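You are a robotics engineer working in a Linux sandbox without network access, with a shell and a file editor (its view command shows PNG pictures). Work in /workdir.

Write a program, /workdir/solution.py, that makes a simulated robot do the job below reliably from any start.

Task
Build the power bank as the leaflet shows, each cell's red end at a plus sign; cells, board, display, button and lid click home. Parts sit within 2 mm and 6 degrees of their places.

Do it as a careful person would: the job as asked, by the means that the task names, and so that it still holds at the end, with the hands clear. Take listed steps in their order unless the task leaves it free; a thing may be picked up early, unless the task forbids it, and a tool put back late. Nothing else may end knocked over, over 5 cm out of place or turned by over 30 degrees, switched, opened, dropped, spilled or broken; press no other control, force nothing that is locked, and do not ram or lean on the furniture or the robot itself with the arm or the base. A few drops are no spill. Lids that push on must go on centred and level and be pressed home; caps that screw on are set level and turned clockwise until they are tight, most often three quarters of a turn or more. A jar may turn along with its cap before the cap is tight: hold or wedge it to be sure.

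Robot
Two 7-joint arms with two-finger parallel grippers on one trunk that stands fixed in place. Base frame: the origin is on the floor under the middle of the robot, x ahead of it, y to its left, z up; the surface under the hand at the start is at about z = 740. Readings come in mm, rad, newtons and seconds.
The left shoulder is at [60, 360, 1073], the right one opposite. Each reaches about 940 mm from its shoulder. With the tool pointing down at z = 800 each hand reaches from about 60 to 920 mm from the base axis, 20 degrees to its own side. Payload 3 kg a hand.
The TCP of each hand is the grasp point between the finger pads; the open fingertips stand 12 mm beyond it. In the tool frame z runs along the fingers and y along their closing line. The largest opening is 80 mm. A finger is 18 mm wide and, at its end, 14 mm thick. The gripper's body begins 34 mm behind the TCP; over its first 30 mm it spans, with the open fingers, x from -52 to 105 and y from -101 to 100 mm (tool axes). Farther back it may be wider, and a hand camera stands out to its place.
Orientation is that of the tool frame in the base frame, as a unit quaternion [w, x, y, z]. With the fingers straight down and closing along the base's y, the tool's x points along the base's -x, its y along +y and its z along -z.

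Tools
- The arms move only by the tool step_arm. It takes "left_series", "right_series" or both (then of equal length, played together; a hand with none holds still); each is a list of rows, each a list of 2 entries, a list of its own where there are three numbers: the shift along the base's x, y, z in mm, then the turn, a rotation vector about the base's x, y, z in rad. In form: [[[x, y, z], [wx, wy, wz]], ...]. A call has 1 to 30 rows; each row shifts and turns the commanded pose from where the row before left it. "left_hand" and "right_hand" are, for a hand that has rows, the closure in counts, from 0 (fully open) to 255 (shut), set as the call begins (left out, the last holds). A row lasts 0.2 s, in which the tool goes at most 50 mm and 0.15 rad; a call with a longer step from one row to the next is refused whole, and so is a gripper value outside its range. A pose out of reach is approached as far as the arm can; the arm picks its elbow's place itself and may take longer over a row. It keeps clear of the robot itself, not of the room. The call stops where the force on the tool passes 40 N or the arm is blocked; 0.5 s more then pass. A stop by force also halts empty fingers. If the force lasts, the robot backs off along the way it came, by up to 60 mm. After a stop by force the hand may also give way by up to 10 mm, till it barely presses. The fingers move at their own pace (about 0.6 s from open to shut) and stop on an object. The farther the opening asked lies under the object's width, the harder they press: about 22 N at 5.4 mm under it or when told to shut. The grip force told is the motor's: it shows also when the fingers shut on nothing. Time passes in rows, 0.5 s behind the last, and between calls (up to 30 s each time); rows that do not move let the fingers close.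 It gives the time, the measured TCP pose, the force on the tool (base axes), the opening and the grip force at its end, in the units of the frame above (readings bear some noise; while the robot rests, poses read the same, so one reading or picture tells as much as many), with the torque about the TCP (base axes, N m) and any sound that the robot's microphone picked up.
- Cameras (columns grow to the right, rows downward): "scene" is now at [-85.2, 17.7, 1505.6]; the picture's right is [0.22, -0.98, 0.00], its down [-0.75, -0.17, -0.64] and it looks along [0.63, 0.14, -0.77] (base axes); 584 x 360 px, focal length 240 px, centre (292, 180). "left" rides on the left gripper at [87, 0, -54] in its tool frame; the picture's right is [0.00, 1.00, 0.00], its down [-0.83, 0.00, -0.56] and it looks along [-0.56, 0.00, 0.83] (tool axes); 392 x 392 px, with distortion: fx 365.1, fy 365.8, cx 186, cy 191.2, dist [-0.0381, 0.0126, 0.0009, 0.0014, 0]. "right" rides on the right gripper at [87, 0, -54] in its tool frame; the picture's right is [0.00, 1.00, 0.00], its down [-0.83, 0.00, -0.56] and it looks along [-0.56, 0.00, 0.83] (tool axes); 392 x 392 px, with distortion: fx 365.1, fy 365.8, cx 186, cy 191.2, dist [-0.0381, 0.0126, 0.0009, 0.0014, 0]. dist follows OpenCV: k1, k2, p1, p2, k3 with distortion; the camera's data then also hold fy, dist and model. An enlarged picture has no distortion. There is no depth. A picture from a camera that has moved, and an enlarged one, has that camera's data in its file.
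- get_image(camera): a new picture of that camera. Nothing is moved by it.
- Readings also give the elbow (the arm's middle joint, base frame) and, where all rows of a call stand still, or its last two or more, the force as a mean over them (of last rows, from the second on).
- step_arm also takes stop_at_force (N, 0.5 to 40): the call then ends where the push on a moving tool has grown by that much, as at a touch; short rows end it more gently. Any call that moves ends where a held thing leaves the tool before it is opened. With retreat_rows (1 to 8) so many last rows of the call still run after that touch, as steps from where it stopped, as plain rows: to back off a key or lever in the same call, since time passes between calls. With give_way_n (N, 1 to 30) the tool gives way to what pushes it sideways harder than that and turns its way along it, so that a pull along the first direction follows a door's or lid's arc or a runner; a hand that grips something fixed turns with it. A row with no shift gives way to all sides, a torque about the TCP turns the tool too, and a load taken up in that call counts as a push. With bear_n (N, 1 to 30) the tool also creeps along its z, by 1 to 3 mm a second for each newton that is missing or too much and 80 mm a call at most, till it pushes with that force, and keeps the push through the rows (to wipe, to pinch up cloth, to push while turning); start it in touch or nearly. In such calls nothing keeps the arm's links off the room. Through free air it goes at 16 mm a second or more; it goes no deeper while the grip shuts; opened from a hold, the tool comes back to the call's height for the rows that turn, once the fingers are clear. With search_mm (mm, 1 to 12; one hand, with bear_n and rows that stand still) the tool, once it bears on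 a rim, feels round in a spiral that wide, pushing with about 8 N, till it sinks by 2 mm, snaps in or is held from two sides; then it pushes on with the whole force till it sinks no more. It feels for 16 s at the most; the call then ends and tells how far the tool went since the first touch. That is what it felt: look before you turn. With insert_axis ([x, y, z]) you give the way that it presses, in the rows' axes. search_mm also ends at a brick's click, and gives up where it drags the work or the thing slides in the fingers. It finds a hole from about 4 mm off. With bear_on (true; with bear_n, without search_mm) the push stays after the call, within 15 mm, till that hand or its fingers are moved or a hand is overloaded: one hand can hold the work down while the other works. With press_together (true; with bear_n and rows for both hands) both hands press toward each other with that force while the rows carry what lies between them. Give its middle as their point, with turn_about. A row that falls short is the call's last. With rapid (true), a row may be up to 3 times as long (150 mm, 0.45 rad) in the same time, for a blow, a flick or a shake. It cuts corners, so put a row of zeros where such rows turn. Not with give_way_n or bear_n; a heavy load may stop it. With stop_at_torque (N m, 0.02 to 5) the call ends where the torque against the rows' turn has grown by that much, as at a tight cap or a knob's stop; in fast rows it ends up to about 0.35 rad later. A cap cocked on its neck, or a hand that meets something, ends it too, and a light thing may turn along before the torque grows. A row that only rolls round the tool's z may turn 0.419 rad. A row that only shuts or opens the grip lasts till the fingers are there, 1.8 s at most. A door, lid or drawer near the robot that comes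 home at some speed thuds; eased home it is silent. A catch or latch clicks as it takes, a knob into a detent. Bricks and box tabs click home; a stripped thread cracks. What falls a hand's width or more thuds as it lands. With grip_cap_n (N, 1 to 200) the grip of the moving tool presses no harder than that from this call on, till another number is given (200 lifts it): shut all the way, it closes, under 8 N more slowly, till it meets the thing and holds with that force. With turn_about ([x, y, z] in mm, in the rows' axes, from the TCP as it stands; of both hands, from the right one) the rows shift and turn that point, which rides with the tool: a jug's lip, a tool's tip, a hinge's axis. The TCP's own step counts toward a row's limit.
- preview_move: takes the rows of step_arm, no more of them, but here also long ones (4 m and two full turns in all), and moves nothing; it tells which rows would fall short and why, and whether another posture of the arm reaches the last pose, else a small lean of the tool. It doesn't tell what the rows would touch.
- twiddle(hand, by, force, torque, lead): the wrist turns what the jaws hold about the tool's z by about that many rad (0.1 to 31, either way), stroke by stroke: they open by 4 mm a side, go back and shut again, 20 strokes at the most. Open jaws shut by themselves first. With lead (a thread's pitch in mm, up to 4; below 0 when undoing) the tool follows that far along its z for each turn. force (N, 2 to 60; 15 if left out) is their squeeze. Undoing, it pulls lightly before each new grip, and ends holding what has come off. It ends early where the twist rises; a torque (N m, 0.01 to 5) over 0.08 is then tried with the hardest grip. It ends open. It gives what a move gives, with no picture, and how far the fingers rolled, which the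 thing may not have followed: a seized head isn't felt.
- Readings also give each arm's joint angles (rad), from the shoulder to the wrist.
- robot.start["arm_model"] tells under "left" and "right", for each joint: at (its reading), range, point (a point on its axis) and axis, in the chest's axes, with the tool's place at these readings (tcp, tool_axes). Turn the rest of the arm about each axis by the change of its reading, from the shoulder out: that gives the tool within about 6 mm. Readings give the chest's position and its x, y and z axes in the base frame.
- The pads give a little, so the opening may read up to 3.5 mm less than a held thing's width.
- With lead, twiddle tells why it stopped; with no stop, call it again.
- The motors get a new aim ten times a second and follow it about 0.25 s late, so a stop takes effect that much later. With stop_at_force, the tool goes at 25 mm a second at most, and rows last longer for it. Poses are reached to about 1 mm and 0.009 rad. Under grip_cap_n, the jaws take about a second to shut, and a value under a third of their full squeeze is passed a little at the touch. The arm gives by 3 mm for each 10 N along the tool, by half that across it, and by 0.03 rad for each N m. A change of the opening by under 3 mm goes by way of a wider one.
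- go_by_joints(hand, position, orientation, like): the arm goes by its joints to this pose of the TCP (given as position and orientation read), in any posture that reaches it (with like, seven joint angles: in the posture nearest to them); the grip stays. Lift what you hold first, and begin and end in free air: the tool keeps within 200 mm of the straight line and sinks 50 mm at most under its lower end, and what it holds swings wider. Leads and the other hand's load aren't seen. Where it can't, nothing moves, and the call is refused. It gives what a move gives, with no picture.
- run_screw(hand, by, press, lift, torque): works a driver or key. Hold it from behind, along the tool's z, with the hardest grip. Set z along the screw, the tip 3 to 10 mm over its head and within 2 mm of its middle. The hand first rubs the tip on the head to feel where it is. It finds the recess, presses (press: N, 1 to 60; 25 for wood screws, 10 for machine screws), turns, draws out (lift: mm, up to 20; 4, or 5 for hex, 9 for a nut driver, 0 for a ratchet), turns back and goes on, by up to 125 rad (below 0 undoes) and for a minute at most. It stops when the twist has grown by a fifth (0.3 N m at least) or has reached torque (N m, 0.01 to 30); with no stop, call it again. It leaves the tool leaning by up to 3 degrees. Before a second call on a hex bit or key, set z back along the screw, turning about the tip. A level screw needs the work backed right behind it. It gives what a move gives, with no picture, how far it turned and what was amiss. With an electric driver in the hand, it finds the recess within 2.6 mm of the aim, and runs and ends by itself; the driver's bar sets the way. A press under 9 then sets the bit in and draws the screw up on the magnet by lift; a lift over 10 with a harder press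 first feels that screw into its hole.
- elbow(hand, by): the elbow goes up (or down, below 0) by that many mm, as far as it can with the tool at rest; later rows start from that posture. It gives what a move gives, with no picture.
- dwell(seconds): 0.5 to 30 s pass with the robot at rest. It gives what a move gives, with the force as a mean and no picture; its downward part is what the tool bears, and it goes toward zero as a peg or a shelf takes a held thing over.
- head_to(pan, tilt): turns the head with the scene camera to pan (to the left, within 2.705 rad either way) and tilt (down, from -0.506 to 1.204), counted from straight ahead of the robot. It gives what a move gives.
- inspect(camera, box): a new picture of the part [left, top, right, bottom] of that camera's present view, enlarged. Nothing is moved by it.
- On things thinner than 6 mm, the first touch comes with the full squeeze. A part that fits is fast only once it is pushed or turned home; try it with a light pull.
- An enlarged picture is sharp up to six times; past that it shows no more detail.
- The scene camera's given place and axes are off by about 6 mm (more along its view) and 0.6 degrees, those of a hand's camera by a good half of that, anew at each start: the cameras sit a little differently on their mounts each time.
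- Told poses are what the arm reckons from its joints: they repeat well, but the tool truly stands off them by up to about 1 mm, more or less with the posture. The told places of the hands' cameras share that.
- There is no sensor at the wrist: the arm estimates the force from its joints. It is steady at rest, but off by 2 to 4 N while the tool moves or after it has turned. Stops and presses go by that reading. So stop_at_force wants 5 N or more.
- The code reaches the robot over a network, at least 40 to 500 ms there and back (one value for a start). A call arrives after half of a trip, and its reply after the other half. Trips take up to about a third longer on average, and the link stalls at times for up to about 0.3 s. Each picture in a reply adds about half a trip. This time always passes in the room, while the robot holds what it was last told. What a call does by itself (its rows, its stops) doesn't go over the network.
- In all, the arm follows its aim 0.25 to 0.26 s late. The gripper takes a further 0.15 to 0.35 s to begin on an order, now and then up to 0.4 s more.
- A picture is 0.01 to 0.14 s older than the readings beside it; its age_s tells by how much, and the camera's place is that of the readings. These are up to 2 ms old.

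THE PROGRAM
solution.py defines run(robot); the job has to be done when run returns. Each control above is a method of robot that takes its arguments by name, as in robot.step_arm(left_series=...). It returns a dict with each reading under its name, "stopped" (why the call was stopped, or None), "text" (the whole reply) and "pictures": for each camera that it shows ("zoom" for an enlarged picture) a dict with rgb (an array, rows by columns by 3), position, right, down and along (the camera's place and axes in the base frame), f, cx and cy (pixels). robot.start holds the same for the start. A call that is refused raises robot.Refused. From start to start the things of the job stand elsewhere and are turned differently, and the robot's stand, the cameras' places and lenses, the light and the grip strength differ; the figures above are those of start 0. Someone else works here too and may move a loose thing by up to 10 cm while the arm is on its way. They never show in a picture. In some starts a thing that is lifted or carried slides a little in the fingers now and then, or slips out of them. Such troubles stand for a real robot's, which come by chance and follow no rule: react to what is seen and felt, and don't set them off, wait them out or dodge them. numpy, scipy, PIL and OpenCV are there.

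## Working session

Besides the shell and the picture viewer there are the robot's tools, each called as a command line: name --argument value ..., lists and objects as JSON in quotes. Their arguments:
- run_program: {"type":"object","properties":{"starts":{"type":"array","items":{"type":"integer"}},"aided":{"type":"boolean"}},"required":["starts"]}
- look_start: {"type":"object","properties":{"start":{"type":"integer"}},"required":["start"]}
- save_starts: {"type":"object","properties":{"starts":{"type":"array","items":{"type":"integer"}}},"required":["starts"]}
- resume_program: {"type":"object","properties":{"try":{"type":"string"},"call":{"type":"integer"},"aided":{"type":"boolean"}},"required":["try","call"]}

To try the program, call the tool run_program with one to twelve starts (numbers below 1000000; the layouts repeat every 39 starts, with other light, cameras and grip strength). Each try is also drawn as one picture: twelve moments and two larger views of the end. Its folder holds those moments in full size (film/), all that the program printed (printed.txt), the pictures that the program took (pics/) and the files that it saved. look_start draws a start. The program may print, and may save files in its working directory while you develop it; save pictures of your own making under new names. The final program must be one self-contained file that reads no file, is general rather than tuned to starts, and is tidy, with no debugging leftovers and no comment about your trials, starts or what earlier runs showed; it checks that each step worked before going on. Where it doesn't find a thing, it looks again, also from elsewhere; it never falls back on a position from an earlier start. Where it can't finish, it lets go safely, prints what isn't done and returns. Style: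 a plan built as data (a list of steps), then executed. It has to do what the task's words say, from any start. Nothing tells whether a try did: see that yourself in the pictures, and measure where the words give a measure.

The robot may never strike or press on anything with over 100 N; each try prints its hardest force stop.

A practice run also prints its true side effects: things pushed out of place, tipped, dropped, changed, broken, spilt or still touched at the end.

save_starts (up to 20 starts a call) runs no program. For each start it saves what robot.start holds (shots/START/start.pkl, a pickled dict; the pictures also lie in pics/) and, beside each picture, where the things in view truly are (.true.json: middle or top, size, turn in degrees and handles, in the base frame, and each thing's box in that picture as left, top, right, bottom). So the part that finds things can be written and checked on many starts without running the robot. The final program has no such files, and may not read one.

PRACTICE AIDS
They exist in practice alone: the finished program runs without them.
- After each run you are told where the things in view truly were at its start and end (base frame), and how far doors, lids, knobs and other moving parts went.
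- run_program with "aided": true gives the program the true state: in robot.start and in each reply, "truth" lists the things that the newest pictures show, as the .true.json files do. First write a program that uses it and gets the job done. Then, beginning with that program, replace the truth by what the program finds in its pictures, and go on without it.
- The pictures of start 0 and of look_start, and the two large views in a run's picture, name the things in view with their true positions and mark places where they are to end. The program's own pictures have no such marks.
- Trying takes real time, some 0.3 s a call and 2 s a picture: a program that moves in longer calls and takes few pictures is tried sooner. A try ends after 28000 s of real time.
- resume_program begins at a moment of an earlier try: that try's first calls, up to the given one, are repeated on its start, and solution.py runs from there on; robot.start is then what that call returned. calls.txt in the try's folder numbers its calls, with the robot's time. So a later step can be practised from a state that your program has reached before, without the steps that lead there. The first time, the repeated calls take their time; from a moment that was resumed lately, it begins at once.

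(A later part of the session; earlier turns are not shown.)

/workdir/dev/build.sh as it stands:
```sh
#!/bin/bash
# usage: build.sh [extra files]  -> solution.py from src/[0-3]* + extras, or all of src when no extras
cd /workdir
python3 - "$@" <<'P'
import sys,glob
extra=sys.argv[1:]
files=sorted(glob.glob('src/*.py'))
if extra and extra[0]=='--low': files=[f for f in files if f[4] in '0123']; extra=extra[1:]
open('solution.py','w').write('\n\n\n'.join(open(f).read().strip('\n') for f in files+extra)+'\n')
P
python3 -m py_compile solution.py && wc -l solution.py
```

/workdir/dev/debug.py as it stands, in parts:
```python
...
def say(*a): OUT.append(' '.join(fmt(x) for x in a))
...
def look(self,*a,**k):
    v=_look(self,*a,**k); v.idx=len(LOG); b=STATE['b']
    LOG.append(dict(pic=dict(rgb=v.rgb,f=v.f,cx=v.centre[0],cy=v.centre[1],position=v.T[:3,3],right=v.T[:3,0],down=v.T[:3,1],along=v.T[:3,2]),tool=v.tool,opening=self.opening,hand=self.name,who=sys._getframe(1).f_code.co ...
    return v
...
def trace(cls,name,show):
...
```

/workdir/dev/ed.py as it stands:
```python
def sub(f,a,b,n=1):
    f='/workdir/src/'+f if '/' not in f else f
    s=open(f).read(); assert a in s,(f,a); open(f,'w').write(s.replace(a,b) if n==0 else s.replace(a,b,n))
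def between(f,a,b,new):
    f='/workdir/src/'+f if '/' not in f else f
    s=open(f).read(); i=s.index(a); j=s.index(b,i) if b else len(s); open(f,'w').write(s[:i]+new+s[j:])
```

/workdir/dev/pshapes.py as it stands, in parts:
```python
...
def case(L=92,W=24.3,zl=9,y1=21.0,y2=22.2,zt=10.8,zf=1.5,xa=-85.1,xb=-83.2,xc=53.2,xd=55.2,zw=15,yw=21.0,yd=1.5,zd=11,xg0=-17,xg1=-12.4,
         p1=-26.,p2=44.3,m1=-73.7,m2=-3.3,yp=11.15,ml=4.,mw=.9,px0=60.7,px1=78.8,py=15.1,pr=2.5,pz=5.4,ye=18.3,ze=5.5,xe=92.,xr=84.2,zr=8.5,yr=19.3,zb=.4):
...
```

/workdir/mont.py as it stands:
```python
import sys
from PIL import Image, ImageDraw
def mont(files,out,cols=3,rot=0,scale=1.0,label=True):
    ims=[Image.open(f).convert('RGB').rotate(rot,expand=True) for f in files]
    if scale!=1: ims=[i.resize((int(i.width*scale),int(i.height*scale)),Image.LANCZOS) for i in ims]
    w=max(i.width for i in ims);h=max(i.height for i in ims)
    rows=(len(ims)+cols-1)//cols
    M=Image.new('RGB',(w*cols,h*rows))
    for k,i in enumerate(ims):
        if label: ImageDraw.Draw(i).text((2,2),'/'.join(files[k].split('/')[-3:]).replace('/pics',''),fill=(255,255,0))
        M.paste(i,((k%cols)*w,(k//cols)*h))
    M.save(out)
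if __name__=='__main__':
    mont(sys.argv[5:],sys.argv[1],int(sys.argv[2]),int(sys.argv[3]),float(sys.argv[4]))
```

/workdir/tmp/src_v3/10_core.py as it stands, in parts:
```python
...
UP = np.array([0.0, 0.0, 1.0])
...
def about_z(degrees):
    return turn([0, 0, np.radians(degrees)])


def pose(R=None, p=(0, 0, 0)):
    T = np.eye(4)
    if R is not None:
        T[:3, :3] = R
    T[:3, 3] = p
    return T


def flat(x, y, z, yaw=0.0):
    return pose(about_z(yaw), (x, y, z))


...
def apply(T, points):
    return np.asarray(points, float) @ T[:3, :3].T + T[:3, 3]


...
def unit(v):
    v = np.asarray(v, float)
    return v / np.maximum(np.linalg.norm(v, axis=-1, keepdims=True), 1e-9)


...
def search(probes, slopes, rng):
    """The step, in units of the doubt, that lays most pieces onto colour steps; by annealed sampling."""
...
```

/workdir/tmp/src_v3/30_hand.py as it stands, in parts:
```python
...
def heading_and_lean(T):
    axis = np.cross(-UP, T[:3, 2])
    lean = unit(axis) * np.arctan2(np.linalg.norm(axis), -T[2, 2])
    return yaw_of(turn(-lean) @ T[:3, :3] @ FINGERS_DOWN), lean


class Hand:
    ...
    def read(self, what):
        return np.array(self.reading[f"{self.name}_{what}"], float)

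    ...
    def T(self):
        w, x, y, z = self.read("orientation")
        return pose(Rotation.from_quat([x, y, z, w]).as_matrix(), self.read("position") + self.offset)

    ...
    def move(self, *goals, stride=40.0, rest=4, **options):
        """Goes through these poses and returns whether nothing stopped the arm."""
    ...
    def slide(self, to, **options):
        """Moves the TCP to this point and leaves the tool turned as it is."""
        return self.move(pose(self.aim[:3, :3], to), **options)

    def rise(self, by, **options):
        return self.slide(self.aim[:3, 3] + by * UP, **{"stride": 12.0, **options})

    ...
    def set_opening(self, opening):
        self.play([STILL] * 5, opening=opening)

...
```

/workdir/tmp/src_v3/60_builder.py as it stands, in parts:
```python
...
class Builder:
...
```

```bash
cd /workdir; ls runs/042_start33 runs/042_start33/pics | head -60; cat dev/show.py; cat dev/debug.py
```

```text
runs/042_start33:
bench.pkl
calls.txt
elbow.npy
film
film.png
log.pkl
pics
printed.txt
solution.py
trace.txt

runs/042_start33/pics:
000_left.json
000_left.png
000_right.json
000_right.png
000_scene.json
000_scene.png
005_zoom.json
005_zoom.png
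008_zoom.json
008_zoom.png
010_zoom.json
010_zoom.png
013_zoom.json
013_zoom.png
015_zoom.json
015_zoom.png
018_zoom.json
018_zoom.png
020_zoom.json
020_zoom.png
026_zoom.json
026_zoom.png
028_zoom.json
028_zoom.png
031_zoom.json
031_zoom.png
033_zoom.json
033_zoom.png
036_zoom.json
036_zoom.png
038_zoom.json
038_zoom.png
041_zoom.json
041_zoom.png
045_zoom.json
045_zoom.png
046_zoom.json
046_zoom.png
053_zoom.json
053_zoom.png
054_zoom.json
054_zoom.png
060_zoom.json
060_zoom.png
066_zoom.json
066_zoom.png
071_zoom.json
# show.py RUN cols size idx... (idx ending in r = raw)
import sys; sys.path.insert(0,'/workdir/dev')
from lib import *
ims=[]; L=load(sys.argv[1])
for a in sys.argv[4:]:
    if '_' in a: L=load(a); continue
    ims.append(drawn(L[int(a.rstrip('r'))],a,not a.endswith('r')))
sheet(ims,int(sys.argv[2]),size=int(sys.argv[3]))
# ---------------------------------------------------------------- development hooks
import pickle, traceback, sys, time
LOG=[]; OUT=[]; STATE={'truth':{}}
def fmt(x):
    if isinstance(x,np.ndarray): return '['+' '.join(f'{v:.2f}' if abs(v)<100 else f'{v:.1f}' for v in x.ravel())+']'
    if isinstance(x,(float,np.floating)): return f'{x:.2f}'
    if isinstance(x,(tuple,list)): return '('+' '.join(fmt(v) for v in x)+')'
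    return str(x)
def say(*a): OUT.append(' '.join(fmt(x) for x in a))
def six(T):
    R=about_z(-yaw_of(T))@T[:3,:3]; return np.r_[T[:3,3],np.degrees(rotvec(R))[:2],yaw_of(T)]
def err6(T): return np.r_[T[:3,3],np.degrees(rotvec(T))]
def name_of(shape):
    for k in KINDS:
        if k.shape is shape: return k.name
    return 'case' if len(shape.blocks)>10 else 'fingers'
_fit=fit
def fit(shape,guess,view,columns,others=()):
    f=_fit(shape,guess,view,columns,others); who=sys._getframe(1).f_code.co_name
    if who=='<genexpr>': who=sys._getframe(2).f_code.co_name
    if not hasattr(view,'idx'): view.idx=-1
    else: LOG[view.idx]['fits'].append(dict(who=who,name=name_of(shape),guess=guess,columns=columns,T=f.T,support=f.support,others=[(name_of(s),T) for s,T in others]))
    say(f'    fit#{view.idx} {who} {name_of(shape)} s={f.support:.2f} e={f.evidence:.0f}',six(f.T),'d',np.r_[apply(f.T,shape.middle())-apply(guess,shape.middle()),angle_between(f.T,guess)]); return f
_look=Hand.look
def look(self,*a,**k):
    v=_look(self,*a,**k); v.idx=len(LOG); b=STATE['b']
    LOG.append(dict(pic=dict(rgb=v.rgb,f=v.f,cx=v.centre[0],cy=v.centre[1],position=v.T[:3,3],right=v.T[:3,0],down=v.T[:3,1],along=v.T[:3,2]),tool=v.tool,opening=self.opening,hand=self.name,who=sys._getframe(1).f_code.co_name,fits=[],seated=sum(1 for _ in STATE['seated']),truth=STATE.get('last')))
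    return v
Hand.look=look
_play=Hand.play
def play(self,rows,opening=None,**o):
    r=_play(self,rows,opening,**o); t=self.reading
    extra=[l for l in t['text'].split('\n') if l and 'joints allow' not in l and not l.startswith(('left_','right_','chest','head','time','truth','hardest','stops so'))]; STATE.setdefault('elbow',[]).append((self.side,t['time'],*self.T[:3,3],*self.read('elbow'),self.read('joint angles')[2]))
    if extra or t['stopped'] or 'stop_at_force' in o: say('      play t=%.0f'%t['time'],self.T[:3,3],'aim',self.aim[:3,3],'F',self.read('contact_force'),'w',self.opening,(t['stopped'] or '')[:60],[e[:90] for e in extra])
    return r
Hand.play=play
def trace(cls,name,show):
    f=getattr(cls,name)
    def g(self,*a,**k):
        try: r=f(self,*a,**k)
        except Mishap as m:
            if not getattr(m,'told',0): say('  !!',name,m); m.told=1
            raise
        show(self,r,*a); return r
    setattr(cls,name,g)
_do=Builder.do
def do(self,step): say('=====',step.title,'t=%.0f'%self.hand.reading['time']); return _do(self,step)
Builder.do=do
trace(Hand,'calibrate',lambda s,r: say('  calib',s.name,None if s.correction is None else err6(s.correction)))
trace(Builder,'survey',lambda s,r,*a: say('  survey',*[f"{k.name}:"+','.join(f'{x.support:.2f}@{x.T[0,3]:.0f}/{x.T[1,3]:.0f}' for x in v[:s.scene.loose[k]+1]) for k,v in s.scene.seen.items() if v]))
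trace(Builder,'confirm',lambda s,r,k,*a: say('  confirm',k.name,r and (r.support,'rest',k.rest(r.T).degrees,k.middle(r.T),six(r.T@inverse(k.rest(r.T).T))[3:])))
trace(Builder,'pick',lambda s,r,k,P,c: say('  picked',k.name,c.hand.name,'cost',c.cost,'w',s.hand.opening,'twist',s.hand.twist(s.hand.T)))
trace(Builder,'see_held',lambda s,r,v: say('  inhand',err6(s.held.grip.G@s.held.inside)))
trace(Builder,'refasten',lambda s,r: say('  refastened'))
trace(Builder,'align',lambda s,r,st,g,b: say('  aligned',err6(inverse(s.scene.case@g)@s.hand.T@s.held.inside)))
trace(Builder,'lower',lambda s,r,g: say('  lowered',err6(inverse(g)@s.hand.T@s.held.inside)))
trace(Scene,'release_height',lambda s,r,*a: say('  release at',r))
trace(Builder,'offset_of',lambda s,r,*a: say('  offset',r,s.hand.heard))
trace(Builder,'press',lambda s,r,*a: say('  pressed',a[1],s.hand.heard))
trace(Builder,'shift',lambda s,r,k,P,c: say('  shifted',k.name,c.cost,c.goal is not None and (c.goal[:3,3],'rest',k.rest(c.goal).degrees,'leans',[np.degrees(np.arccos(np.clip(-(T@c.grip.G)[2,2],-1,1))) for T in (P,c.goal)])))
trace(Builder,'pull',lambda s,r,k,P,c: say('  pulled',k.name,c.cost,six(c.goal)))
trace(Builder,'finish',lambda *a: 0)
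trace(Builder,'carry',lambda *a: 0)
trace(Builder,'place',lambda *a: 0)
trace(Builder,'lies_in_place',lambda s,r,*a: r and say('  lies in place'))
trace(Builder,'locate',lambda *a: 0)
trace(Builder,'travel',lambda *a: 0)
trace(Builder,'settle_case',lambda s,r: say('  case at',six(s.scene.case)))
trace(Builder,'set_in',lambda *a: 0)
trace(Scene,'seat',lambda s,r,st: STATE['seated'].append(st.title))
_survey=Builder.survey
def survey(self,*a):
    _survey(self,*a); sc=self.scene
    if 'bench' not in STATE: STATE['bench']=1; STATE['left']=sc.bench.left; pickle.dump((sc.bench.__dict__,{k.name:[(x.T,x.support) for x in v] for k,v in sc.seen.items()}),open('bench.pkl','wb'))
Builder.survey=survey
class Spy:
    def __init__(s,r): s.r=r
    def __getattr__(s,n):
        f=getattr(s.r,n)
        if not callable(f) or n=='Refused': return f
        def g(**k):
            r=f(**k)
            if isinstance(r,dict) and r.get('truth'): STATE['last']=r['truth']
            return r
        return g
def run(robot):
    for n in ('left','right'): robot.start.setdefault('pictures',{}).setdefault(n,dict(rgb=np.zeros((392,392,3)),f=365,cx=190,cy=190))
    b=STATE['b']=Builder(Spy(robot)); STATE['seated']=[]
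    try: b.build()
    except Exception: say(traceback.format_exc()); print(traceback.format_exc()[-600:])
    finally:
        E=np.array(STATE['elbow']); np.save('elbow.npy',E); print('seated',len(STATE['seated']),'t=%.0f'%b.hand.reading['time'],'wall-elbow %.0f'%(STATE['left']+150-E[E[:,0]>0,6].max()),'back %.0f'%E[:,5].min())
        pickle.dump(LOG,open('log.pkl','wb')); open('trace.txt','w').write('\n'.join(OUT))
```

```bash
cd /workdir; grep -n "fit#" runs/042_start33/trace.txt | tail -12 | cut -c1-120; python dev/show.py 042_start33 3 460 17r 19r 20r 21r 22r 23r 2>&1 | tail -3; grep "board in lid" runs/042_start33/trace.txt
```

```text
12:    fit#15 settle lid s=0.51 e=152 [490.6 9.87 740.3 0.24 -0.01 -119.6] d [-5.47 0.68 0.29 0.68]
13:    fit#15 settle lid s=0.52 e=153 [490.6 9.86 740.3 0.26 -0.00 -119.6] d [-0.00 -0.01 -0.00 0.02]
14:    fit#15 settle lid s=0.32 e=142 [484.7 22.43 755.0 -5.77 -1.10 -120.2] d [-10.74 12.99 14.96 6.01]
15:    fit#15 settle lid s=0.33 e=142 [484.6 22.62 755.2 -5.87 -1.23 -120.3] d [-0.08 0.19 0.24 0.19]
17:    fit#17 settle charging board s=0.75 e=134 [470.5 -79.75 752.1 0.76 -0.01 -162.6] d [-3.98 -0.56 6.92 1.75]
18:    fit#17 settle charging board s=0.75 e=134 [470.5 -79.76 752.1 0.89 -0.01 -162.7] d [0.01 0.01 -0.01 0.15]
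19:    fit#17 settle charging board s=0.74 e=133 [470.6 -79.75 752.0 1.23 0.02 -162.8] d [-3.90 -0.52 6.78 2.17]
20:    fit#17 settle charging board s=0.74 e=133 [470.6 -79.76 752.0 1.25 0.02 -162.8] d [-0.01 -0.00 0.01 0.02]
23:    fit#18 pick lid s=0.92 e=122 [492.0 11.08 740.1 0.11 -0.15 60.21] d [1.22 0.86 -0.27 0.68]
24:    fit#18 pick lid s=0.92 e=122 [492.0 11.13 740.0 0.11 -0.21 60.21] d [1.25 0.90 -0.30 0.74]
33:    fit#19 pick charging board s=0.71 e=113 [470.8 -79.24 752.2 0.10 0.03 -162.5] d [0.29 0.43 0.06 0.82]
34:    fit#19 pick charging board s=0.71 e=113 [470.8 -79.23 752.2 -0.01 0.05 -162.4] d [0.30 0.43 0.06 0.94]
board in lid frame [-88.12 -27.32 11.00 0.44 0.17 137.2]
```

View /workdir/tmp/v.png

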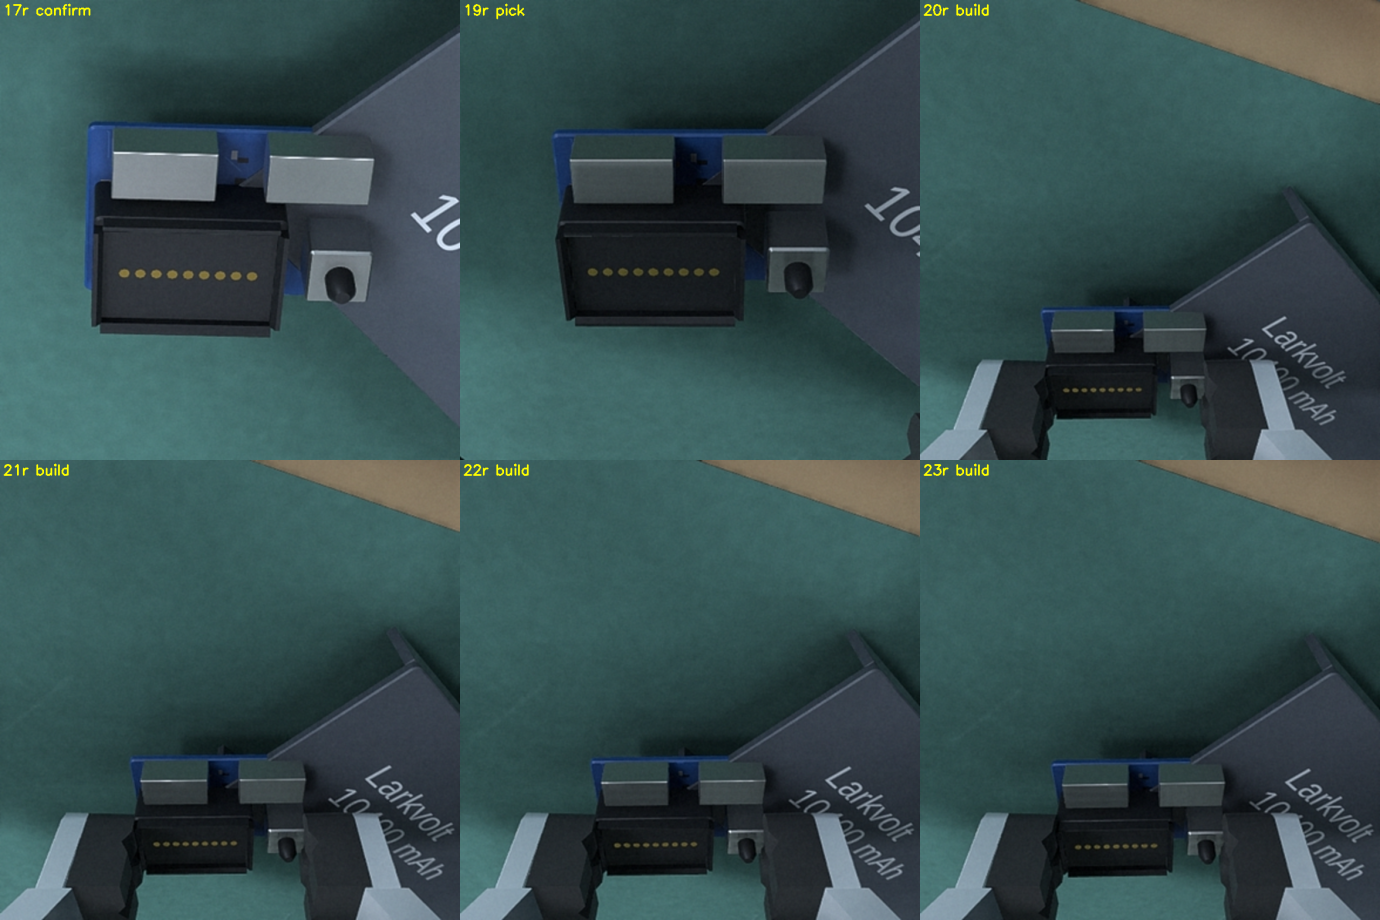

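```bash
cd /workdir; sed -n '50,80p' runs/042_start33/calls.txt | cut -c1-200
```

```text
50 95.5 s step_arm
51 95.7 s inspect
52 96.9 s step_arm
53 99.8 s step_arm
54 101.8 s step_arm
55 102.1 s inspect
56 104.1 s step_arm
57 106.0 s step_arm
58 106.1 s inspect
59 108.1 s step_arm
60 109.9 s step_arm
61 110.1 s inspect
62 112.1 s step_arm
63 114.0 s step_arm
64 114.1 s inspect
65 116.1 s step_arm
66 118.0 s step_arm
67 118.2 s inspect
68 119.8 s step_arm
69 119.9 s inspect
```

```bash
cd /workdir; cat > dev/exp11.py <<'E'
def build(b):
    STATE['left']=400
    right,left=b.hands; h=b.hand=right
    def tell(n): say(n,h.T[:3,3],'yaw',heading_and_lean(h.T)[0],'F',h.read('contact_force'),'M',h.read('wrist_torque'),'w',h.opening,'| L',left.robot and np.array(h.reading['left_position']),np.array(h.reading['left_contact_force']))
    away=unit(np.array([470.8-492,-79.2-11.1,0])); tell('start')
    T0=h.aim; p=T0[:3,3].copy()
    for k,yaw in enumerate((15,-15,15,-15,15,-15,15,-15,0)):
        p=p+2.0*away
        ok=h.move(pose(about_z(yaw)@T0[:3,:3],p),rest=2); tell(k)
        h.look(apply(h.T,[(0,0,10)]),50)
        if not ok: break
    h.rise(10,stop_at_force=25); tell('up'); h.look()
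Builder.build=build
E
dev/build.sh dev/debug.py dev/exp11.py
```

```text
1900 solution.py
```

resume_program --try "042_start33" --call 55

```text
start 33: the program crashed; ended at 120 s after 14 calls; force stops 0; side effects: bank lid is still touched; picture: runs/043_start33/film.png
truly, at the start (base frame, mm): power bank case middle [670.0, 67.0, 747.0], turned -170.0 degrees; contact bridge middle [624.0, -174.0, 752.0], turned -85.0 degrees; port plate middle [628.0, -216.0, 753.0], turned -85.0 degrees; torch plate middle [631.0, -258.0, 753.0], turned -85.0 degrees; round cell middle [500.0, 281.0, 752.0], turned -20.0 degrees; round cell middle [589.0, 175.0, 749.0], turned 67.0 degrees; round cell middle [644.0, 306.0, 753.0], turned -84.0 degrees; round cell middle [695.0, 156.0, 749.0], turned 77.0 degrees; charging board middle [470.0, -79.0, 758.0], turned -163.0 degrees; charge display middle [555.0, -252.0, 754.0], turned -85.0 degrees; power bank lid middle [492.0, 11.0, 747.0], turned 60.0 degrees; cell board middle [619.0, 304.0, 746.0], turned -84.0 degrees; fittings board middle [558.0, -222.0, 745.0], turned -85.0 degrees; torch lamp middle [588.0, -402.0, 754.0], turned -90.0 degrees; round loudspeaker middle [638.0, -402.0, 754.0], turned -90.0 degrees; power bank leaflet middle [917.0, 133.0, 873.0], turned -99.0 degrees
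truly, at the end (base frame, mm): power bank case middle [670.0, 67.0, 747.0], turned -170.0 degrees; round cell middle [500.0, 281.0, 752.0], turned -20.0 degrees; round cell middle [589.0, 175.0, 749.0], turned 67.0 degrees; round cell middle [644.0, 306.0, 753.0], turned -84.0 degrees; round cell middle [695.0, 156.0, 749.0], turned 77.0 degrees; charging board middle [483.0, -82.0, 765.0], turned -157.0 degrees; power bank lid middle [498.0, 8.0, 751.0], turned 64.0 degrees; fittings board middle [558.0, -222.0, 745.0], turned -85.0 degrees; cell board middle [619.0, 304.0, 746.0], turned -84.0 degrees; main board middle [525.0, -440.0, 752.0], turned -90.0 degrees; small parts board middle [610.0, -440.0, 745.0], turned -90.0 degrees; power bank leaflet middle [917.0, 133.0, 873.0], turned -99.0 degrees; slim battery middle [698.0, -440.0, 754.0], turned -90.0 degrees
Traceback (most recent call last):
  File "solution.py", line 1884, in run
    E=np.array(STATE['elbow']); np.save('elbow.npy',E); print('seated',len(STATE['seated']),'t=%.0f'%b.hand.reading['time'],'wall-elbow %.0f'%(STATE['left']+150-E[E[:,0]>0,6].max()),'back %.0f'%E[:,5].min())
                                                                                                                                                                 ~~~~~~~~~~~~~~~~~^^
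ValueError: zero-size array to reduction operation maximum which has no identity
```

```bash
cd /workdir; sed -i "s/E\[E\[:,0\]>0,6\].max()/E[E[:,0]>0,6].max(initial=0)/" dev/debug.py; ls runs/043_start33/pics | tr '\n' ' '; cat runs/043_start33/calls.txt | tail -16; python mont.py tmp/v.png 4 0 0.9 $(ls runs/043_start33/pics/*zoom.png | tail -8)
```

```text
072_zoom.json 072_zoom.png 075_zoom.json 075_zoom.png 077_zoom.json 077_zoom.png 080_zoom.json 080_zoom.png 082_zoom.json 082_zoom.png 084_zoom.json 084_zoom.png 087_zoom.json 087_zoom.png 089_zoom.json 089_zoom.png 54 101.8 s step_arm
55 102.1 s inspect
56 104.1 s step_arm
57 104.3 s inspect
58 106.6 s step_arm
59 106.8 s inspect
60 109.2 s step_arm
61 109.3 s inspect
62 111.8 s step_arm
63 112.0 s inspect
64 114.5 s step_arm
65 114.7 s inspect
66 117.2 s step_arm
67 117.4 s inspect
68 119.4 s step_arm
69 119.6 s inspect
```

View /workdir/tmp/v.png

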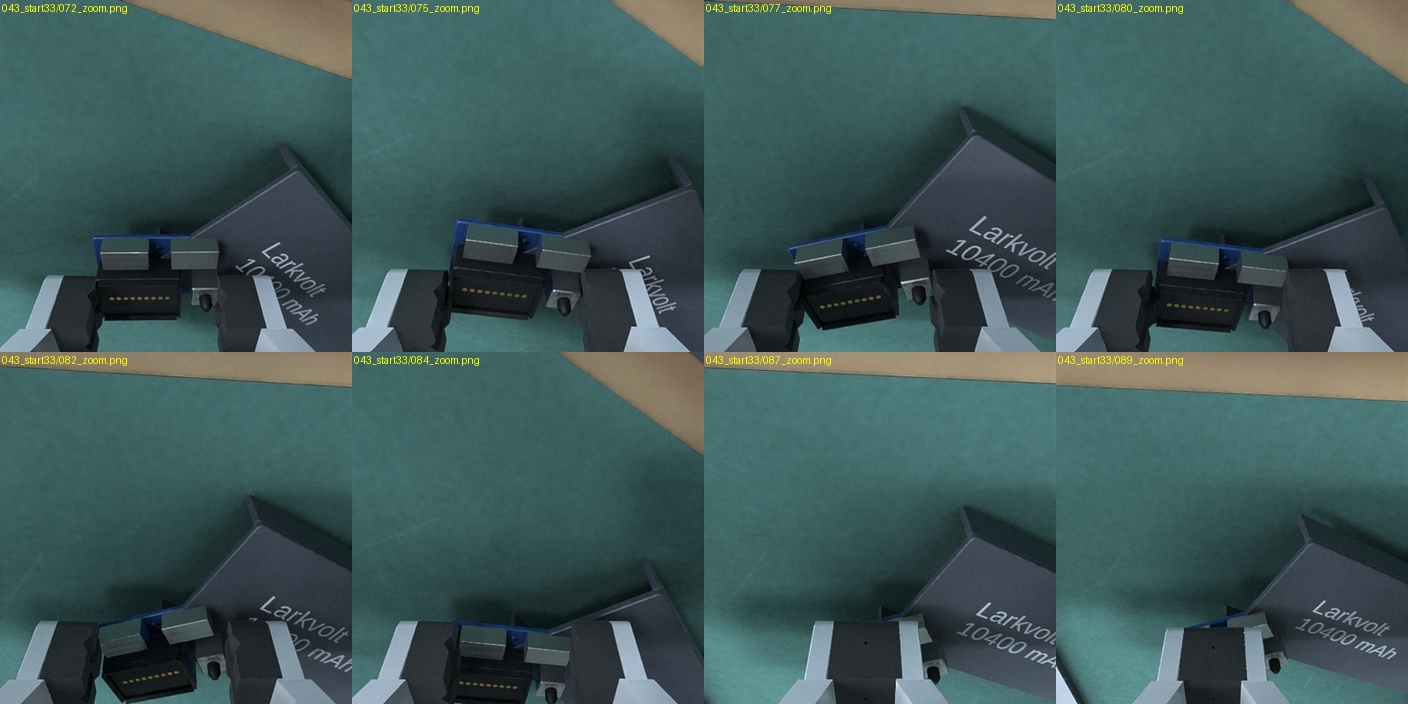

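```bash
cd /workdir; cat > dev/exp11.py <<'E'
def build(b):
    STATE['left']=400
    right,left=b.hands; h=b.hand=right
    def tell(n): say(n,h.T[:3,3],'yaw',heading_and_lean(h.T)[0],'F',h.read('contact_force'),'M',h.read('wrist_torque'),'w',h.opening,'| L',np.array(h.reading['left_position']),np.array(h.reading['left_contact_force']))
    P=flat(470.8,-79.2,752.2,-162.5); tell('start'); h.look()
    h.set_opening(48); h.rise(25); h.set_opening(0)
    end=apply(P,(-3.6,23,11.1))+12*UP
    h.slide(end+10*UP)
    for f in (15,25,37):
        h.slide(end-30*UP,stride=1.5,stop_at_force=f if f==15 else 12); tell(f); h.look(apply(h.T,[(0,0,10)]),50)
    h.slide(end+15*UP,opening=0); tell('up'); h.set_opening(60); h.look(apply(h.T,[(0,0,30)]),50)
Builder.build=build
E
dev/build.sh dev/debug.py dev/exp11.py
```

```text
1899 solution.py
```

resume_program --try "042_start33" --call 55

```text
start 33: the program ran to its end; ended at 122 s after 14 calls; force stops 0; side effects: bank lid is still touched; picture: runs/044_start33/film.png
truly, at the start (base frame, mm): power bank case middle [670.0, 67.0, 747.0], turned -170.0 degrees; contact bridge middle [624.0, -174.0, 752.0], turned -85.0 degrees; port plate middle [628.0, -216.0, 753.0], turned -85.0 degrees; torch plate middle [631.0, -258.0, 753.0], turned -85.0 degrees; round cell middle [500.0, 281.0, 752.0], turned -20.0 degrees; round cell middle [589.0, 175.0, 749.0], turned 67.0 degrees; round cell middle [644.0, 306.0, 753.0], turned -84.0 degrees; round cell middle [695.0, 156.0, 749.0], turned 77.0 degrees; charging board middle [470.0, -79.0, 758.0], turned -163.0 degrees; charge display middle [555.0, -252.0, 754.0], turned -85.0 degrees; power bank lid middle [492.0, 11.0, 747.0], turned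 60.0 degrees; cell board middle [619.0, 304.0, 746.0], turned -84.0 degrees; fittings board middle [558.0, -222.0, 745.0], turned -85.0 degrees; torch lamp middle [588.0, -402.0, 754.0], turned -90.0 degrees; round loudspeaker middle [638.0, -402.0, 754.0], turned -90.0 degrees; power bank leaflet middle [917.0, 133.0, 873.0], turned -99.0 degrees
truly, at the end (base frame, mm): power bank case middle [670.0, 67.0, 747.0], turned -170.0 degrees; round cell middle [500.0, 281.0, 752.0], turned -20.0 degrees; round cell middle [644.0, 306.0, 753.0], turned -84.0 degrees; charging board middle [471.0, -79.0, 759.0], turned -162.0 degrees; power bank lid middle [493.0, 11.0, 747.0], turned 61.0 degrees; fittings board middle [558.0, -222.0, 745.0], turned -85.0 degrees; cell board middle [619.0, 304.0, 746.0], turned -84.0 degrees; main board middle [525.0, -440.0, 752.0], turned -90.0 degrees; small parts board middle [610.0, -440.0, 745.0], turned -90.0 degrees; power bank leaflet middle [917.0, 133.0, 873.0], turned -99.0 degrees; slim battery middle [698.0, -440.0, 754.0], turned -90.0 degrees
seated 0 t=122 wall-elbow 550 back 247
```

```bash
cd /workdir; R=$(ls -d runs/*_start33 | tail -1); grep -v play $R/trace.txt | cut -c1-200;  python mont.py tmp/v.png 4 0 0.9 $(ls $R/pics/*zoom.png | tail -4)
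```

```text
start [474.2 -78.00 769.7] yaw 17.36 F [-0.10 0.50 -0.20] M [-0.39 -0.04 -0.07] w 33.90 | L [526.7 71.20 755.1] [-1.30 -0.10 1.40]
15 [481.6 -99.83 775.2] yaw 17.38 F [0.20 1.80 0.90] M [-0.08 -0.02 0.01] w 0.00 | L [526.7 71.60 755.2] [0.50 -0.20 0.30]
25 [481.1 -99.44 775.2] yaw 17.38 F [0.40 0.10 0.30] M [-0.13 0.08 -0.02] w 0.00 | L [526.8 71.70 755.2] [-0.80 -0.50 1.00]
37 [481.1 -100.1 775.0] yaw 17.38 F [-2.10 1.50 5.00] M [0.14 0.15 -0.07] w 0.00 | L [526.7 71.60 755.3] [1.60 -0.50 -0.30]
up [481.8 -100.6 789.7] yaw 17.38 F [0.00 -1.40 1.00] M [0.17 -0.04 -0.12] w 0.00 | L [526.8 71.50 755.3] [-0.40 0.30 0.00]
```

View /workdir/tmp/v.png

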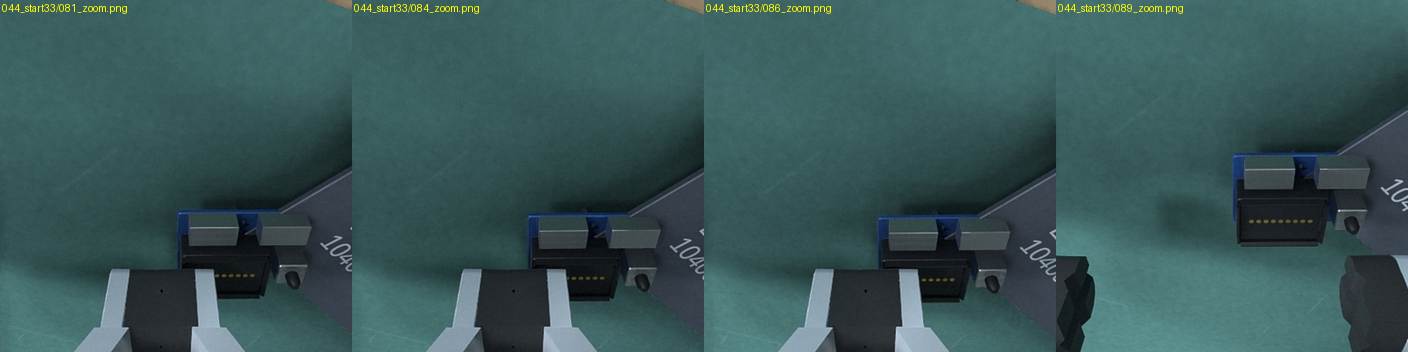

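```bash
cd /workdir; python - <<'E'
import sys; sys.path.insert(0,'dev')
from ed import *
between('dev/exp11.py',"    for f in (15,25,37):","    h.slide(end+15*UP","""    for d in (4,7,10,13,16,19):
        ok=h.slide(end-d*UP,stride=1.5,rest=3); tell(d); h.look(apply(h.T,[(0,0,10)]),50)
        if not ok: break
""")
E
cat dev/exp11.py | tail -8; dev/build.sh dev/debug.py dev/exp11.py
```

```text
    h.set_opening(48); h.rise(25); h.set_opening(0)
    end=apply(P,(-3.6,23,11.1))+12*UP
    h.slide(end+10*UP)
    for d in (4,7,10,13,16,19):
        ok=h.slide(end-d*UP,stride=1.5,rest=3); tell(d); h.look(apply(h.T,[(0,0,10)]),50)
        if not ok: break
    h.slide(end+15*UP,opening=0); tell('up'); h.set_opening(60); h.look(apply(h.T,[(0,0,30)]),50)
Builder.build=build
1900 solution.py
```

resume_program --try "042_start33" --call 55

```text
start 33: the program ran to its end; ended at 129 s after 20 calls; force stops 1, the hardest at 40 N; side effects: bank lid is still touched; picture: runs/045_start33/film.png
truly, at the start (base frame, mm): power bank case middle [670.0, 67.0, 747.0], turned -170.0 degrees; contact bridge middle [624.0, -174.0, 752.0], turned -85.0 degrees; port plate middle [628.0, -216.0, 753.0], turned -85.0 degrees; torch plate middle [631.0, -258.0, 753.0], turned -85.0 degrees; round cell middle [500.0, 281.0, 752.0], turned -20.0 degrees; round cell middle [589.0, 175.0, 749.0], turned 67.0 degrees; round cell middle [644.0, 306.0, 753.0], turned -84.0 degrees; round cell middle [695.0, 156.0, 749.0], turned 77.0 degrees; charging board middle [470.0, -79.0, 758.0], turned -163.0 degrees; charge display middle [555.0, -252.0, 754.0], turned -85.0 degrees; power bank lid middle [492.0, 11.0, 747.0], turned 60.0 degrees; cell board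 middle [619.0, 304.0, 746.0], turned -84.0 degrees; fittings board middle [558.0, -222.0, 745.0], turned -85.0 degrees; torch lamp middle [588.0, -402.0, 754.0], turned -90.0 degrees; round loudspeaker middle [638.0, -402.0, 754.0], turned -90.0 degrees; power bank leaflet middle [917.0, 133.0, 873.0], turned -99.0 degrees
truly, at the end (base frame, mm): power bank case middle [670.0, 67.0, 747.0], turned -170.0 degrees; round cell middle [500.0, 281.0, 752.0], turned -20.0 degrees; round cell middle [644.0, 306.0, 753.0], turned -84.0 degrees; charging board middle [473.0, -78.0, 759.0], turned -162.0 degrees; power bank lid middle [493.0, 12.0, 748.0], turned 61.0 degrees; fittings board middle [558.0, -222.0, 745.0], turned -85.0 degrees; cell board middle [619.0, 304.0, 746.0], turned -84.0 degrees; main board middle [525.0, -440.0, 752.0], turned -90.0 degrees; small parts board middle [610.0, -440.0, 745.0], turned -90.0 degrees; power bank leaflet middle [917.0, 133.0, 873.0], turned -99.0 degrees; slim battery middle [698.0, -440.0, 754.0], turned -90.0 degrees
seated 0 t=129 wall-elbow 550 back 248
```

```bash
cd /workdir; R=$(ls -d runs/*_start33 | tail -1); cat $R/trace.txt | cut -c1-200;  python mont.py tmp/v.png 4 0 0.9 $(ls $R/pics/*zoom.png | tail -4)
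```

```text
start [474.2 -78.00 769.7] yaw 17.36 F [-0.10 0.50 -0.20] M [-0.39 -0.04 -0.07] w 33.90 | L [526.7 71.20 755.1] [-1.30 -0.10 1.40]
4 [481.5 -99.74 775.0] yaw 17.49 F [-1.20 0.80 4.90] M [-0.18 -0.02 -0.08] w 0.00 | L [526.8 71.30 755.2] [-0.10 0.90 1.50]
7 [482.1 -99.40 774.5] yaw 17.49 F [-0.10 -2.40 10.00] M [-0.19 -0.01 -0.10] w 0.00 | L [526.7 71.80 755.3] [0.30 2.50 1.80]
10 [482.4 -99.31 774.1] yaw 17.61 F [-5.90 -1.10 24.00] M [0.02 0.13 -0.01] w 0.00 | L [526.8 72.00 755.4] [1.70 -0.40 0.30]
13 [483.2 -99.32 773.8] yaw 17.61 F [-5.00 -4.00 28.60] M [0.01 0.26 0.01] w 0.00 | L [526.8 72.30 755.4] [1.00 1.80 -0.30]
16 [484.4 -99.33 773.3] yaw 17.72 F [-2.40 -5.70 29.00] M [-0.07 0.06 -0.03] w 0.00 | L [526.8 72.60 755.8] [1.00 3.60 1.60]
      play t=125 [486.8 -101.2 774.7] aim [486.8 -101.2 774.7] F [2.20 -4.40 5.00] w 13.40 stopped in row 7 (right hand): the force on the tool passed  (stopped in row 7 (right hand): the force on the
19 [486.8 -101.2 774.7] yaw 17.25 F [2.20 -4.40 5.00] M [-0.37 0.03 0.07] w 13.40 | L [527.2 74.20 755.9] [0.00 3.80 0.40]
up [479.2 -97.93 788.0] yaw 17.49 F [-0.20 0.20 -1.10] M [-0.07 0.15 -0.11] w 0.00 | L [527.0 72.70 755.9] [-0.30 0.20 -0.70]
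```

View /workdir/tmp/v.png

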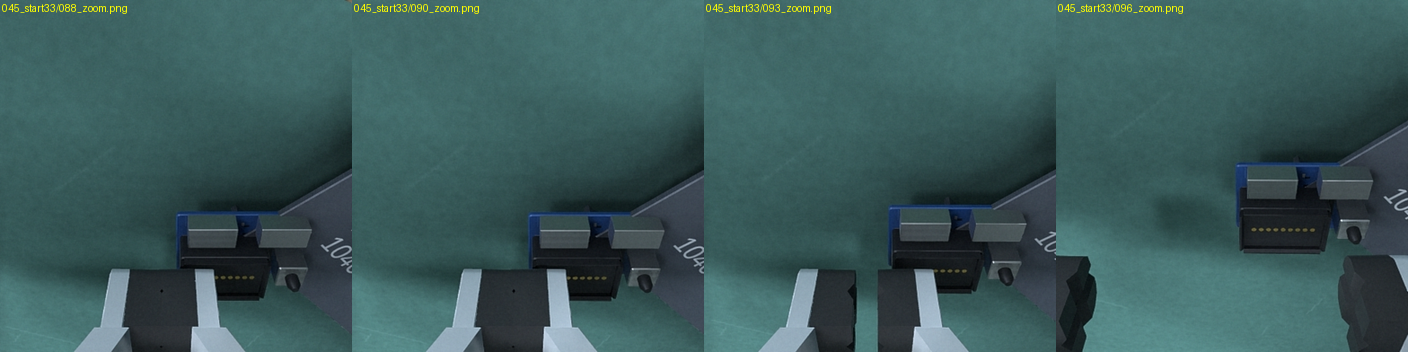

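```bash
cd /workdir; for s in 97 98 99 100 101 102 103 105 108 109 111 114; do echo "-- $s"; cut -c1-150 runs/040_start$s/printed.txt; done; cat dev/tr.sh
```

```text
-- 97
seated 11 t=666 wall-elbow 285 back 4
-- 98
second far cell: the left hand stopped on its way: stopped in row 10 (left hand): the held thing left the tool; the commanded pose is now the measured
first near cell: the left hand stopped on its way: stopped in row 7 (left hand): the held thing left the tool; the commanded pose is now the measured 
seated 11 t=732 wall-elbow 287 back -4
-- 99
second near cell: the left hand stopped on its way: stopped in row 8 (left hand): the held thing left the tool; the commanded pose is now the measured
port plate: the right hand stopped on its way: stopped in row 10 (right hand): the held thing left the tool; the commanded pose is now the measured on
port plate: the fingers did not close on the port plate as they should
port plate: the left hand stopped on its way: stopped in row 20 (left hand): the held thing left the tool; the commanded pose is now the measured one
lid: the left hand stopped on its way: stopped in row 8 (left hand): the held thing left the tool; the commanded pose is now the measured one
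seated 11 t=993 wall-elbow 223 back 1
-- 100
contact bridge: the case is not where it was
seated 11 t=707 wall-elbow 203 back -1
-- 101
second near cell: the cell is not where it was
second near cell: the left hand stopped on its way: stopped in row 17 (left hand): the held thing left the tool; the commanded pose is now the measure
second near cell: no hand can reach the cell
second near cell: no hand can reach the cell
seated 11 t=872 wall-elbow 255 back 1
-- 102
display: the right hand stopped on its way: stopped in row 9 (right hand): the held thing left the tool; the commanded pose is now the measured one
display: the display is not where it was
button: the left hand stopped on its way: stopped in row 10 (left hand): the held thing left the tool; the commanded pose is now the measured one
seated 11 t=864 wall-elbow 237 back 3
-- 103
second far cell: the left hand stopped on its way: stopped in row 10 (left hand): the held thing left the tool; the commanded pose is now the measured
seated 11 t=638 wall-elbow 185 back 4
-- 105
seated 11 t=590 wall-elbow 191 back 3
-- 108
seated 11 t=710 wall-elbow 239 back 4
-- 109
seated 11 t=630 wall-elbow 241 back 1
-- 111
charging board: the right hand stopped on its way: stopped in row 11 (right hand): the held thing left the tool; the commanded pose is now the measure
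charging board: the charging board does not go into its place
charging board: the charging board does not go into its place
charging board: the charging board left the fingers
charging board: the charging board does not go into its place
charging board: the charging board does not go into its place
charging board: the charging board does not go into its place
charging board: the charging board does not go into its place
charging board: the charging board does not go into its place
seated 5 t=1054 wall-elbow 220 back -1
-- 114
seated 11 t=691 wall-elbow 215 back 1
#!/bin/bash
# tr.sh RUN [from-regex]: compact trace
grep -v "fit#\|confirm\|survey\|calib\|release at\|force on the tool changed" /workdir/runs/$1/trace.txt | grep -v "play.*()$" | cut -c1-170 | sed -n "/${2:-.}/,\$p"
```

```bash
cd /workdir; sed -n '/===== second near/,/===== charging/p' runs/040_start101/trace.txt | grep -v "fit#.*settle\|release at\|force on the tool changed" | grep -v "play.*()$" | cut -c1-200
```

```text
===== second near cell t=275
  confirm cell (0.96 rest 0 [623.7 517.8 750.5] [-0.00 0.33 164.4])
    fit#44 pick cell s=0.01 e=-55 [624.6 518.1 750.0 -0.00 1.05 164.2] d [0.93 0.29 -0.49 0.76]
    fit#44 pick cell s=0.01 e=-55 [622.3 522.3 750.1 -0.08 2.21 162.7] d [-1.42 4.45 -0.41 2.53]
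  !! pick the cell is not where it was
===== second near cell t=290
  confirm cell (0.96 rest 0 [719.1 534.9 750.7] [0.00 0.45 163.9])
    fit#47 pick cell s=0.86 e=70 [719.1 536.6 749.6 -0.00 -0.28 164.0] d [-0.03 1.72 -1.08 0.74]
    fit#47 pick cell s=0.86 e=70 [719.1 536.6 749.6 -0.00 -0.32 164.0] d [-0.02 1.73 -1.07 0.78]
  picked cell left cost 0.25 w 63.80 twist -76.00
      play t=318 [688.8 207.8 801.0] aim [688.8 207.8 801.0] F [1.90 -2.60 2.10] w 0.00 stopped in row 17 (left hand): the held thing left the tool; (stopped in row 17 (left hand): the held thing left
  !! travel the left hand stopped on its way: stopped in row 17 (left hand): the held thing left the tool; the commanded pose is now the measured one
===== second near cell t=327
  confirm cell (0.92 rest 0 [835.9 191.2 750.8] [0.00 0.01 -131.4])
  !! pull no hand can reach the cell
===== second near cell t=330
  confirm cell (0.85 rest 0 [835.3 191.4 750.5] [-0.00 0.04 -131.1])
  !! pull no hand can reach the cell
===== second near cell t=336
  survey case:0.57@671/76 lid:0.92@552/125,0.48@555/188 cell:0.91@836/190 port plate:0.69@709/-99,0.62@533/195 charging board:0.74@544/-63 torch plate:0.64@706/-145,0.57@721/-140 display:0.87@640/-128
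  confirm cell (0.88 rest 0 [835.5 191.3 750.3] [-0.00 -0.32 -131.4])
    fit#67 pick cell s=0.83 e=67 [836.0 192.2 750.5 0.00 0.29 -131.1] d [0.50 0.88 0.21 0.68]
    fit#67 pick cell s=0.83 e=67 [836.0 192.2 750.5 0.00 0.39 -131.1] d [0.51 0.89 0.26 0.78]
  picked cell left cost 11.37 w 17.00 twist -72.56
  lowered [-1.05 -0.69 1.08 -0.07 0.04 0.29]
  shifted cell 11.37 ([564.0 -6.00 749.2] rest 0 leans (27.68 28.00))
  confirm cell (0.96 rest 0 [564.4 -3.85 750.1] [0.00 0.11 180.0])
    fit#70 pick cell s=0.83 e=64 [564.8 -2.91 749.5 -0.00 -0.15 -179.9] d [0.42 0.94 -0.58 0.28]
    fit#70 pick cell s=0.83 e=64 [564.8 -2.90 749.5 -0.00 -0.16 -179.9] d [0.42 0.94 -0.57 0.28]
  picked cell left cost 0.19 w 63.80 twist -9.27
    fit#71 see_held cell s=0.73 e=45 [676.2 53.45 778.0 0.11 0.37 -57.88] d [-0.16 -0.04 -0.25 0.37]
    fit#71 see_held cell s=0.75 e=45 [676.3 53.48 777.9 -0.06 1.18 -57.17] d [-0.05 -0.01 -0.42 1.45]
  inhand [-0.15 0.13 -0.68 -0.18 0.79 0.96]
    fit#71 see_case case s=0.65 e=166 [674.4 77.34 741.1 0.22 -0.11 -58.21] d [-0.02 -0.20 0.18 0.09]
  aligned [0.70 0.28 26.95 -0.12 0.22 0.02]
  lowered [0.45 0.53 4.00 0.04 -0.06 0.03]
    fit#72 see_held cell s=0.74 e=44 [676.2 53.56 778.6 0.21 -0.27 -58.05] d [-0.02 -0.01 -0.07 0.07]
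    fit#72 see_held cell s=0.76 e=45 [676.3 53.57 778.5 0.38 -0.50 -58.03] d [0.07 0.00 -0.24 0.29]
  inhand [-0.13 0.19 -0.92 -0.37 0.58 1.05]
    fit#72 see_case case s=0.64 e=163 [674.7 76.64 741.2 0.27 -0.14 -58.17] d [0.30 -0.70 0.11 0.06]
  aligned [0.86 0.12 26.34 -0.10 0.09 0.07]
  lowered [0.18 -0.43 0.90 -0.10 0.09 0.07]
    fit#73 offset_of cell s=0.80 e=62 [676.3 53.25 758.7 0.26 0.08 -58.09] d [0.14 0.06 1.29 0.23]
    fit#73 see_case case s=0.60 e=147 [674.6 76.47 741.0 0.25 -0.14 -58.17] d [-0.06 -0.17 -0.19 0.01]
  offset (0.34 6.97 0.23 0.80) set()
  pressed 14 {'snap'}
    fit#74 offset_of cell s=0.93 e=49 [676.6 53.13 751.3 0.25 0.22 -57.74] d [0.56 0.12 -0.45 0.56]
    fit#74 see_case case s=0.59 e=186 [675.0 76.54 740.6 0.30 -0.18 -58.20] d [0.38 0.08 -0.41 0.07]
  offset (0.19 -0.06 0.61 0.93) {'snap'}
===== charging board t=480
```

```bash
cd /workdir; python - <<'E'
import glob,re,numpy as np
n=0;picks=0
for f in sorted(glob.glob('runs/0[234]*_start*/trace.txt')):
    L=open(f).read().split('\n'); case=None; last=None; org=None; t0=None
    for i,l in enumerate(L):
        m=re.search(r'(case at|see_case case.*?) \[(.*?)\]',l)
        if m: case=np.array(m.group(2).split(),float)
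        m=re.search(r'fit#\d+ pick (.*?) s=.*?\[(.*?)\]',l)
        if m: last=m.group(1); org=np.array(m.group(2).split(),float)
        if 'picked' in l: picks+=1; al=0
        if 'aligned' in l: al=1
        if 'play' in l and 'held thing left' in l and case is not None and org is not None:
            p=np.array(re.search(r'\[(.*?)\]',l).group(1).split(),float); a=np.radians(case[5]); d=p[:2]-case[:2]
            q=(d[0]*np.cos(a)+d[1]*np.sin(a),-d[0]*np.sin(a)+d[1]*np.cos(a))
            print(f[5:17],last.ljust(15),'row',re.search(r'row (\d+)',l).group(1),'from origin %.0f'%np.linalg.norm(p[:2]-org[:2]),'z %.0f'%p[2],'in case frame %.0f %.0f'%q,'ALIGNED'*al, 'OVER'*int(abs(q[0])<100 and abs(q[1])<35)); n+=1
print(n,picks)
E
```

```text
026_start32/ cell            row 15 from origin 139 z 782 in case frame 249 -31  
026_start32/ display         row 8 from origin 144 z 789 in case frame -62 177  
026_start35/ contact bridge  row 13 from origin 273 z 799 in case frame -7 1  OVER
026_start35/ cell            row 14 from origin 226 z 801 in case frame -51 21  OVER
026_start5/t cell            row 11 from origin 158 z 802 in case frame 280 30  
037_start34/ cell            row 14 from origin 184 z 792 in case frame -146 -21  
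037_start34/ button          row 2 from origin 0 z 789 in case frame 231 -108  
038_start81/ contact bridge  row 8 from origin 131 z 799 in case frame -21 0  OVER
038_start81/ cell            row 15 from origin 335 z 801 in case frame 60 -1  OVER
038_start87/ cell            row 10 from origin 198 z 800 in case frame -86 -48  
038_start87/ cell            row 9 from origin 149 z 800 in case frame -49 -12  OVER
038_start87/ cell            row 15 from origin 142 z 801 in case frame -95 -15  OVER
040_start101 cell            row 17 from origin 330 z 801 in case frame -103 81  
040_start102 display         row 9 from origin 76 z 789 in case frame 9 -92  
040_start102 button          row 10 from origin 201 z 793 in case frame 63 -17  OVER
040_start103 cell            row 10 from origin 127 z 801 in case frame 352 -256  
040_start111 charging board  row 11 from origin 102 z 788 in case frame 65 1  OVER
040_start111 charging board  row 4 from origin 4 z 789 in case frame 134 17 ALIGNED 
040_start98/ cell            row 10 from origin 60 z 781 in case frame -216 -106  
040_start98/ cell            row 7 from origin 113 z 800 in case frame -99 66  
040_start99/ cell            row 8 from origin 90 z 793 in case frame 21 -11  OVER
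040_start99/ port plate      row 10 from origin 206 z 799 in case frame -59 -109  
040_start99/ port plate      row 20 from origin 106 z 778 in case frame 20 -174  
040_start99/ lid             row 8 from origin 34 z 792 in case frame -100 -66  
24 520
```

```bash
cd /workdir; python - <<'E'
import glob,re,numpy as np
for f in sorted(glob.glob('runs/0[234]*_start*/trace.txt')):
    L=open(f).read().split('\n'); case=None; want=False
    def inc(p):
        a=np.radians(case[5]); d=p[:2]-case[:2]; return '(%.0f %.0f)'%(d[0]*np.cos(a)+d[1]*np.sin(a),-d[0]*np.sin(a)+d[1]*np.cos(a))
    for i,l in enumerate(L):
        m=re.search(r'(case at|see_case case.*?) \[(.*?)\]',l)
        if m: case=np.array(m.group(2).split(),float)
        m=re.search(r'fit#\d+ pick (.*?) s=.*?\[(.*?)\]',l)
        if m: last=m.group(1); org=np.array(m.group(2).split(),float)
        if 'play' in l and 'held thing left' in l and case is not None:
            p=np.array(re.search(r'\[(.*?)\]',l).group(1).split(),float); want=True; o=org
        if want and l.startswith('  confirm') and 'None' not in l:
            q=np.array(re.search(r'\[(.*?)\]',l).group(1).split(),float); want=False
            print(f[5:17],last.ljust(15),'origin',inc(o),'stop',inc(p),'found',inc(q),'z %.0f'%q[2],re.search(r'rest \d+',l).group(0) if 'rest' in l else '')
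E
```

```text
Traceback (most recent call last):
  File "<stdin>", line 14, in <module>
AttributeError: 'NoneType' object has no attribute 'group'
```

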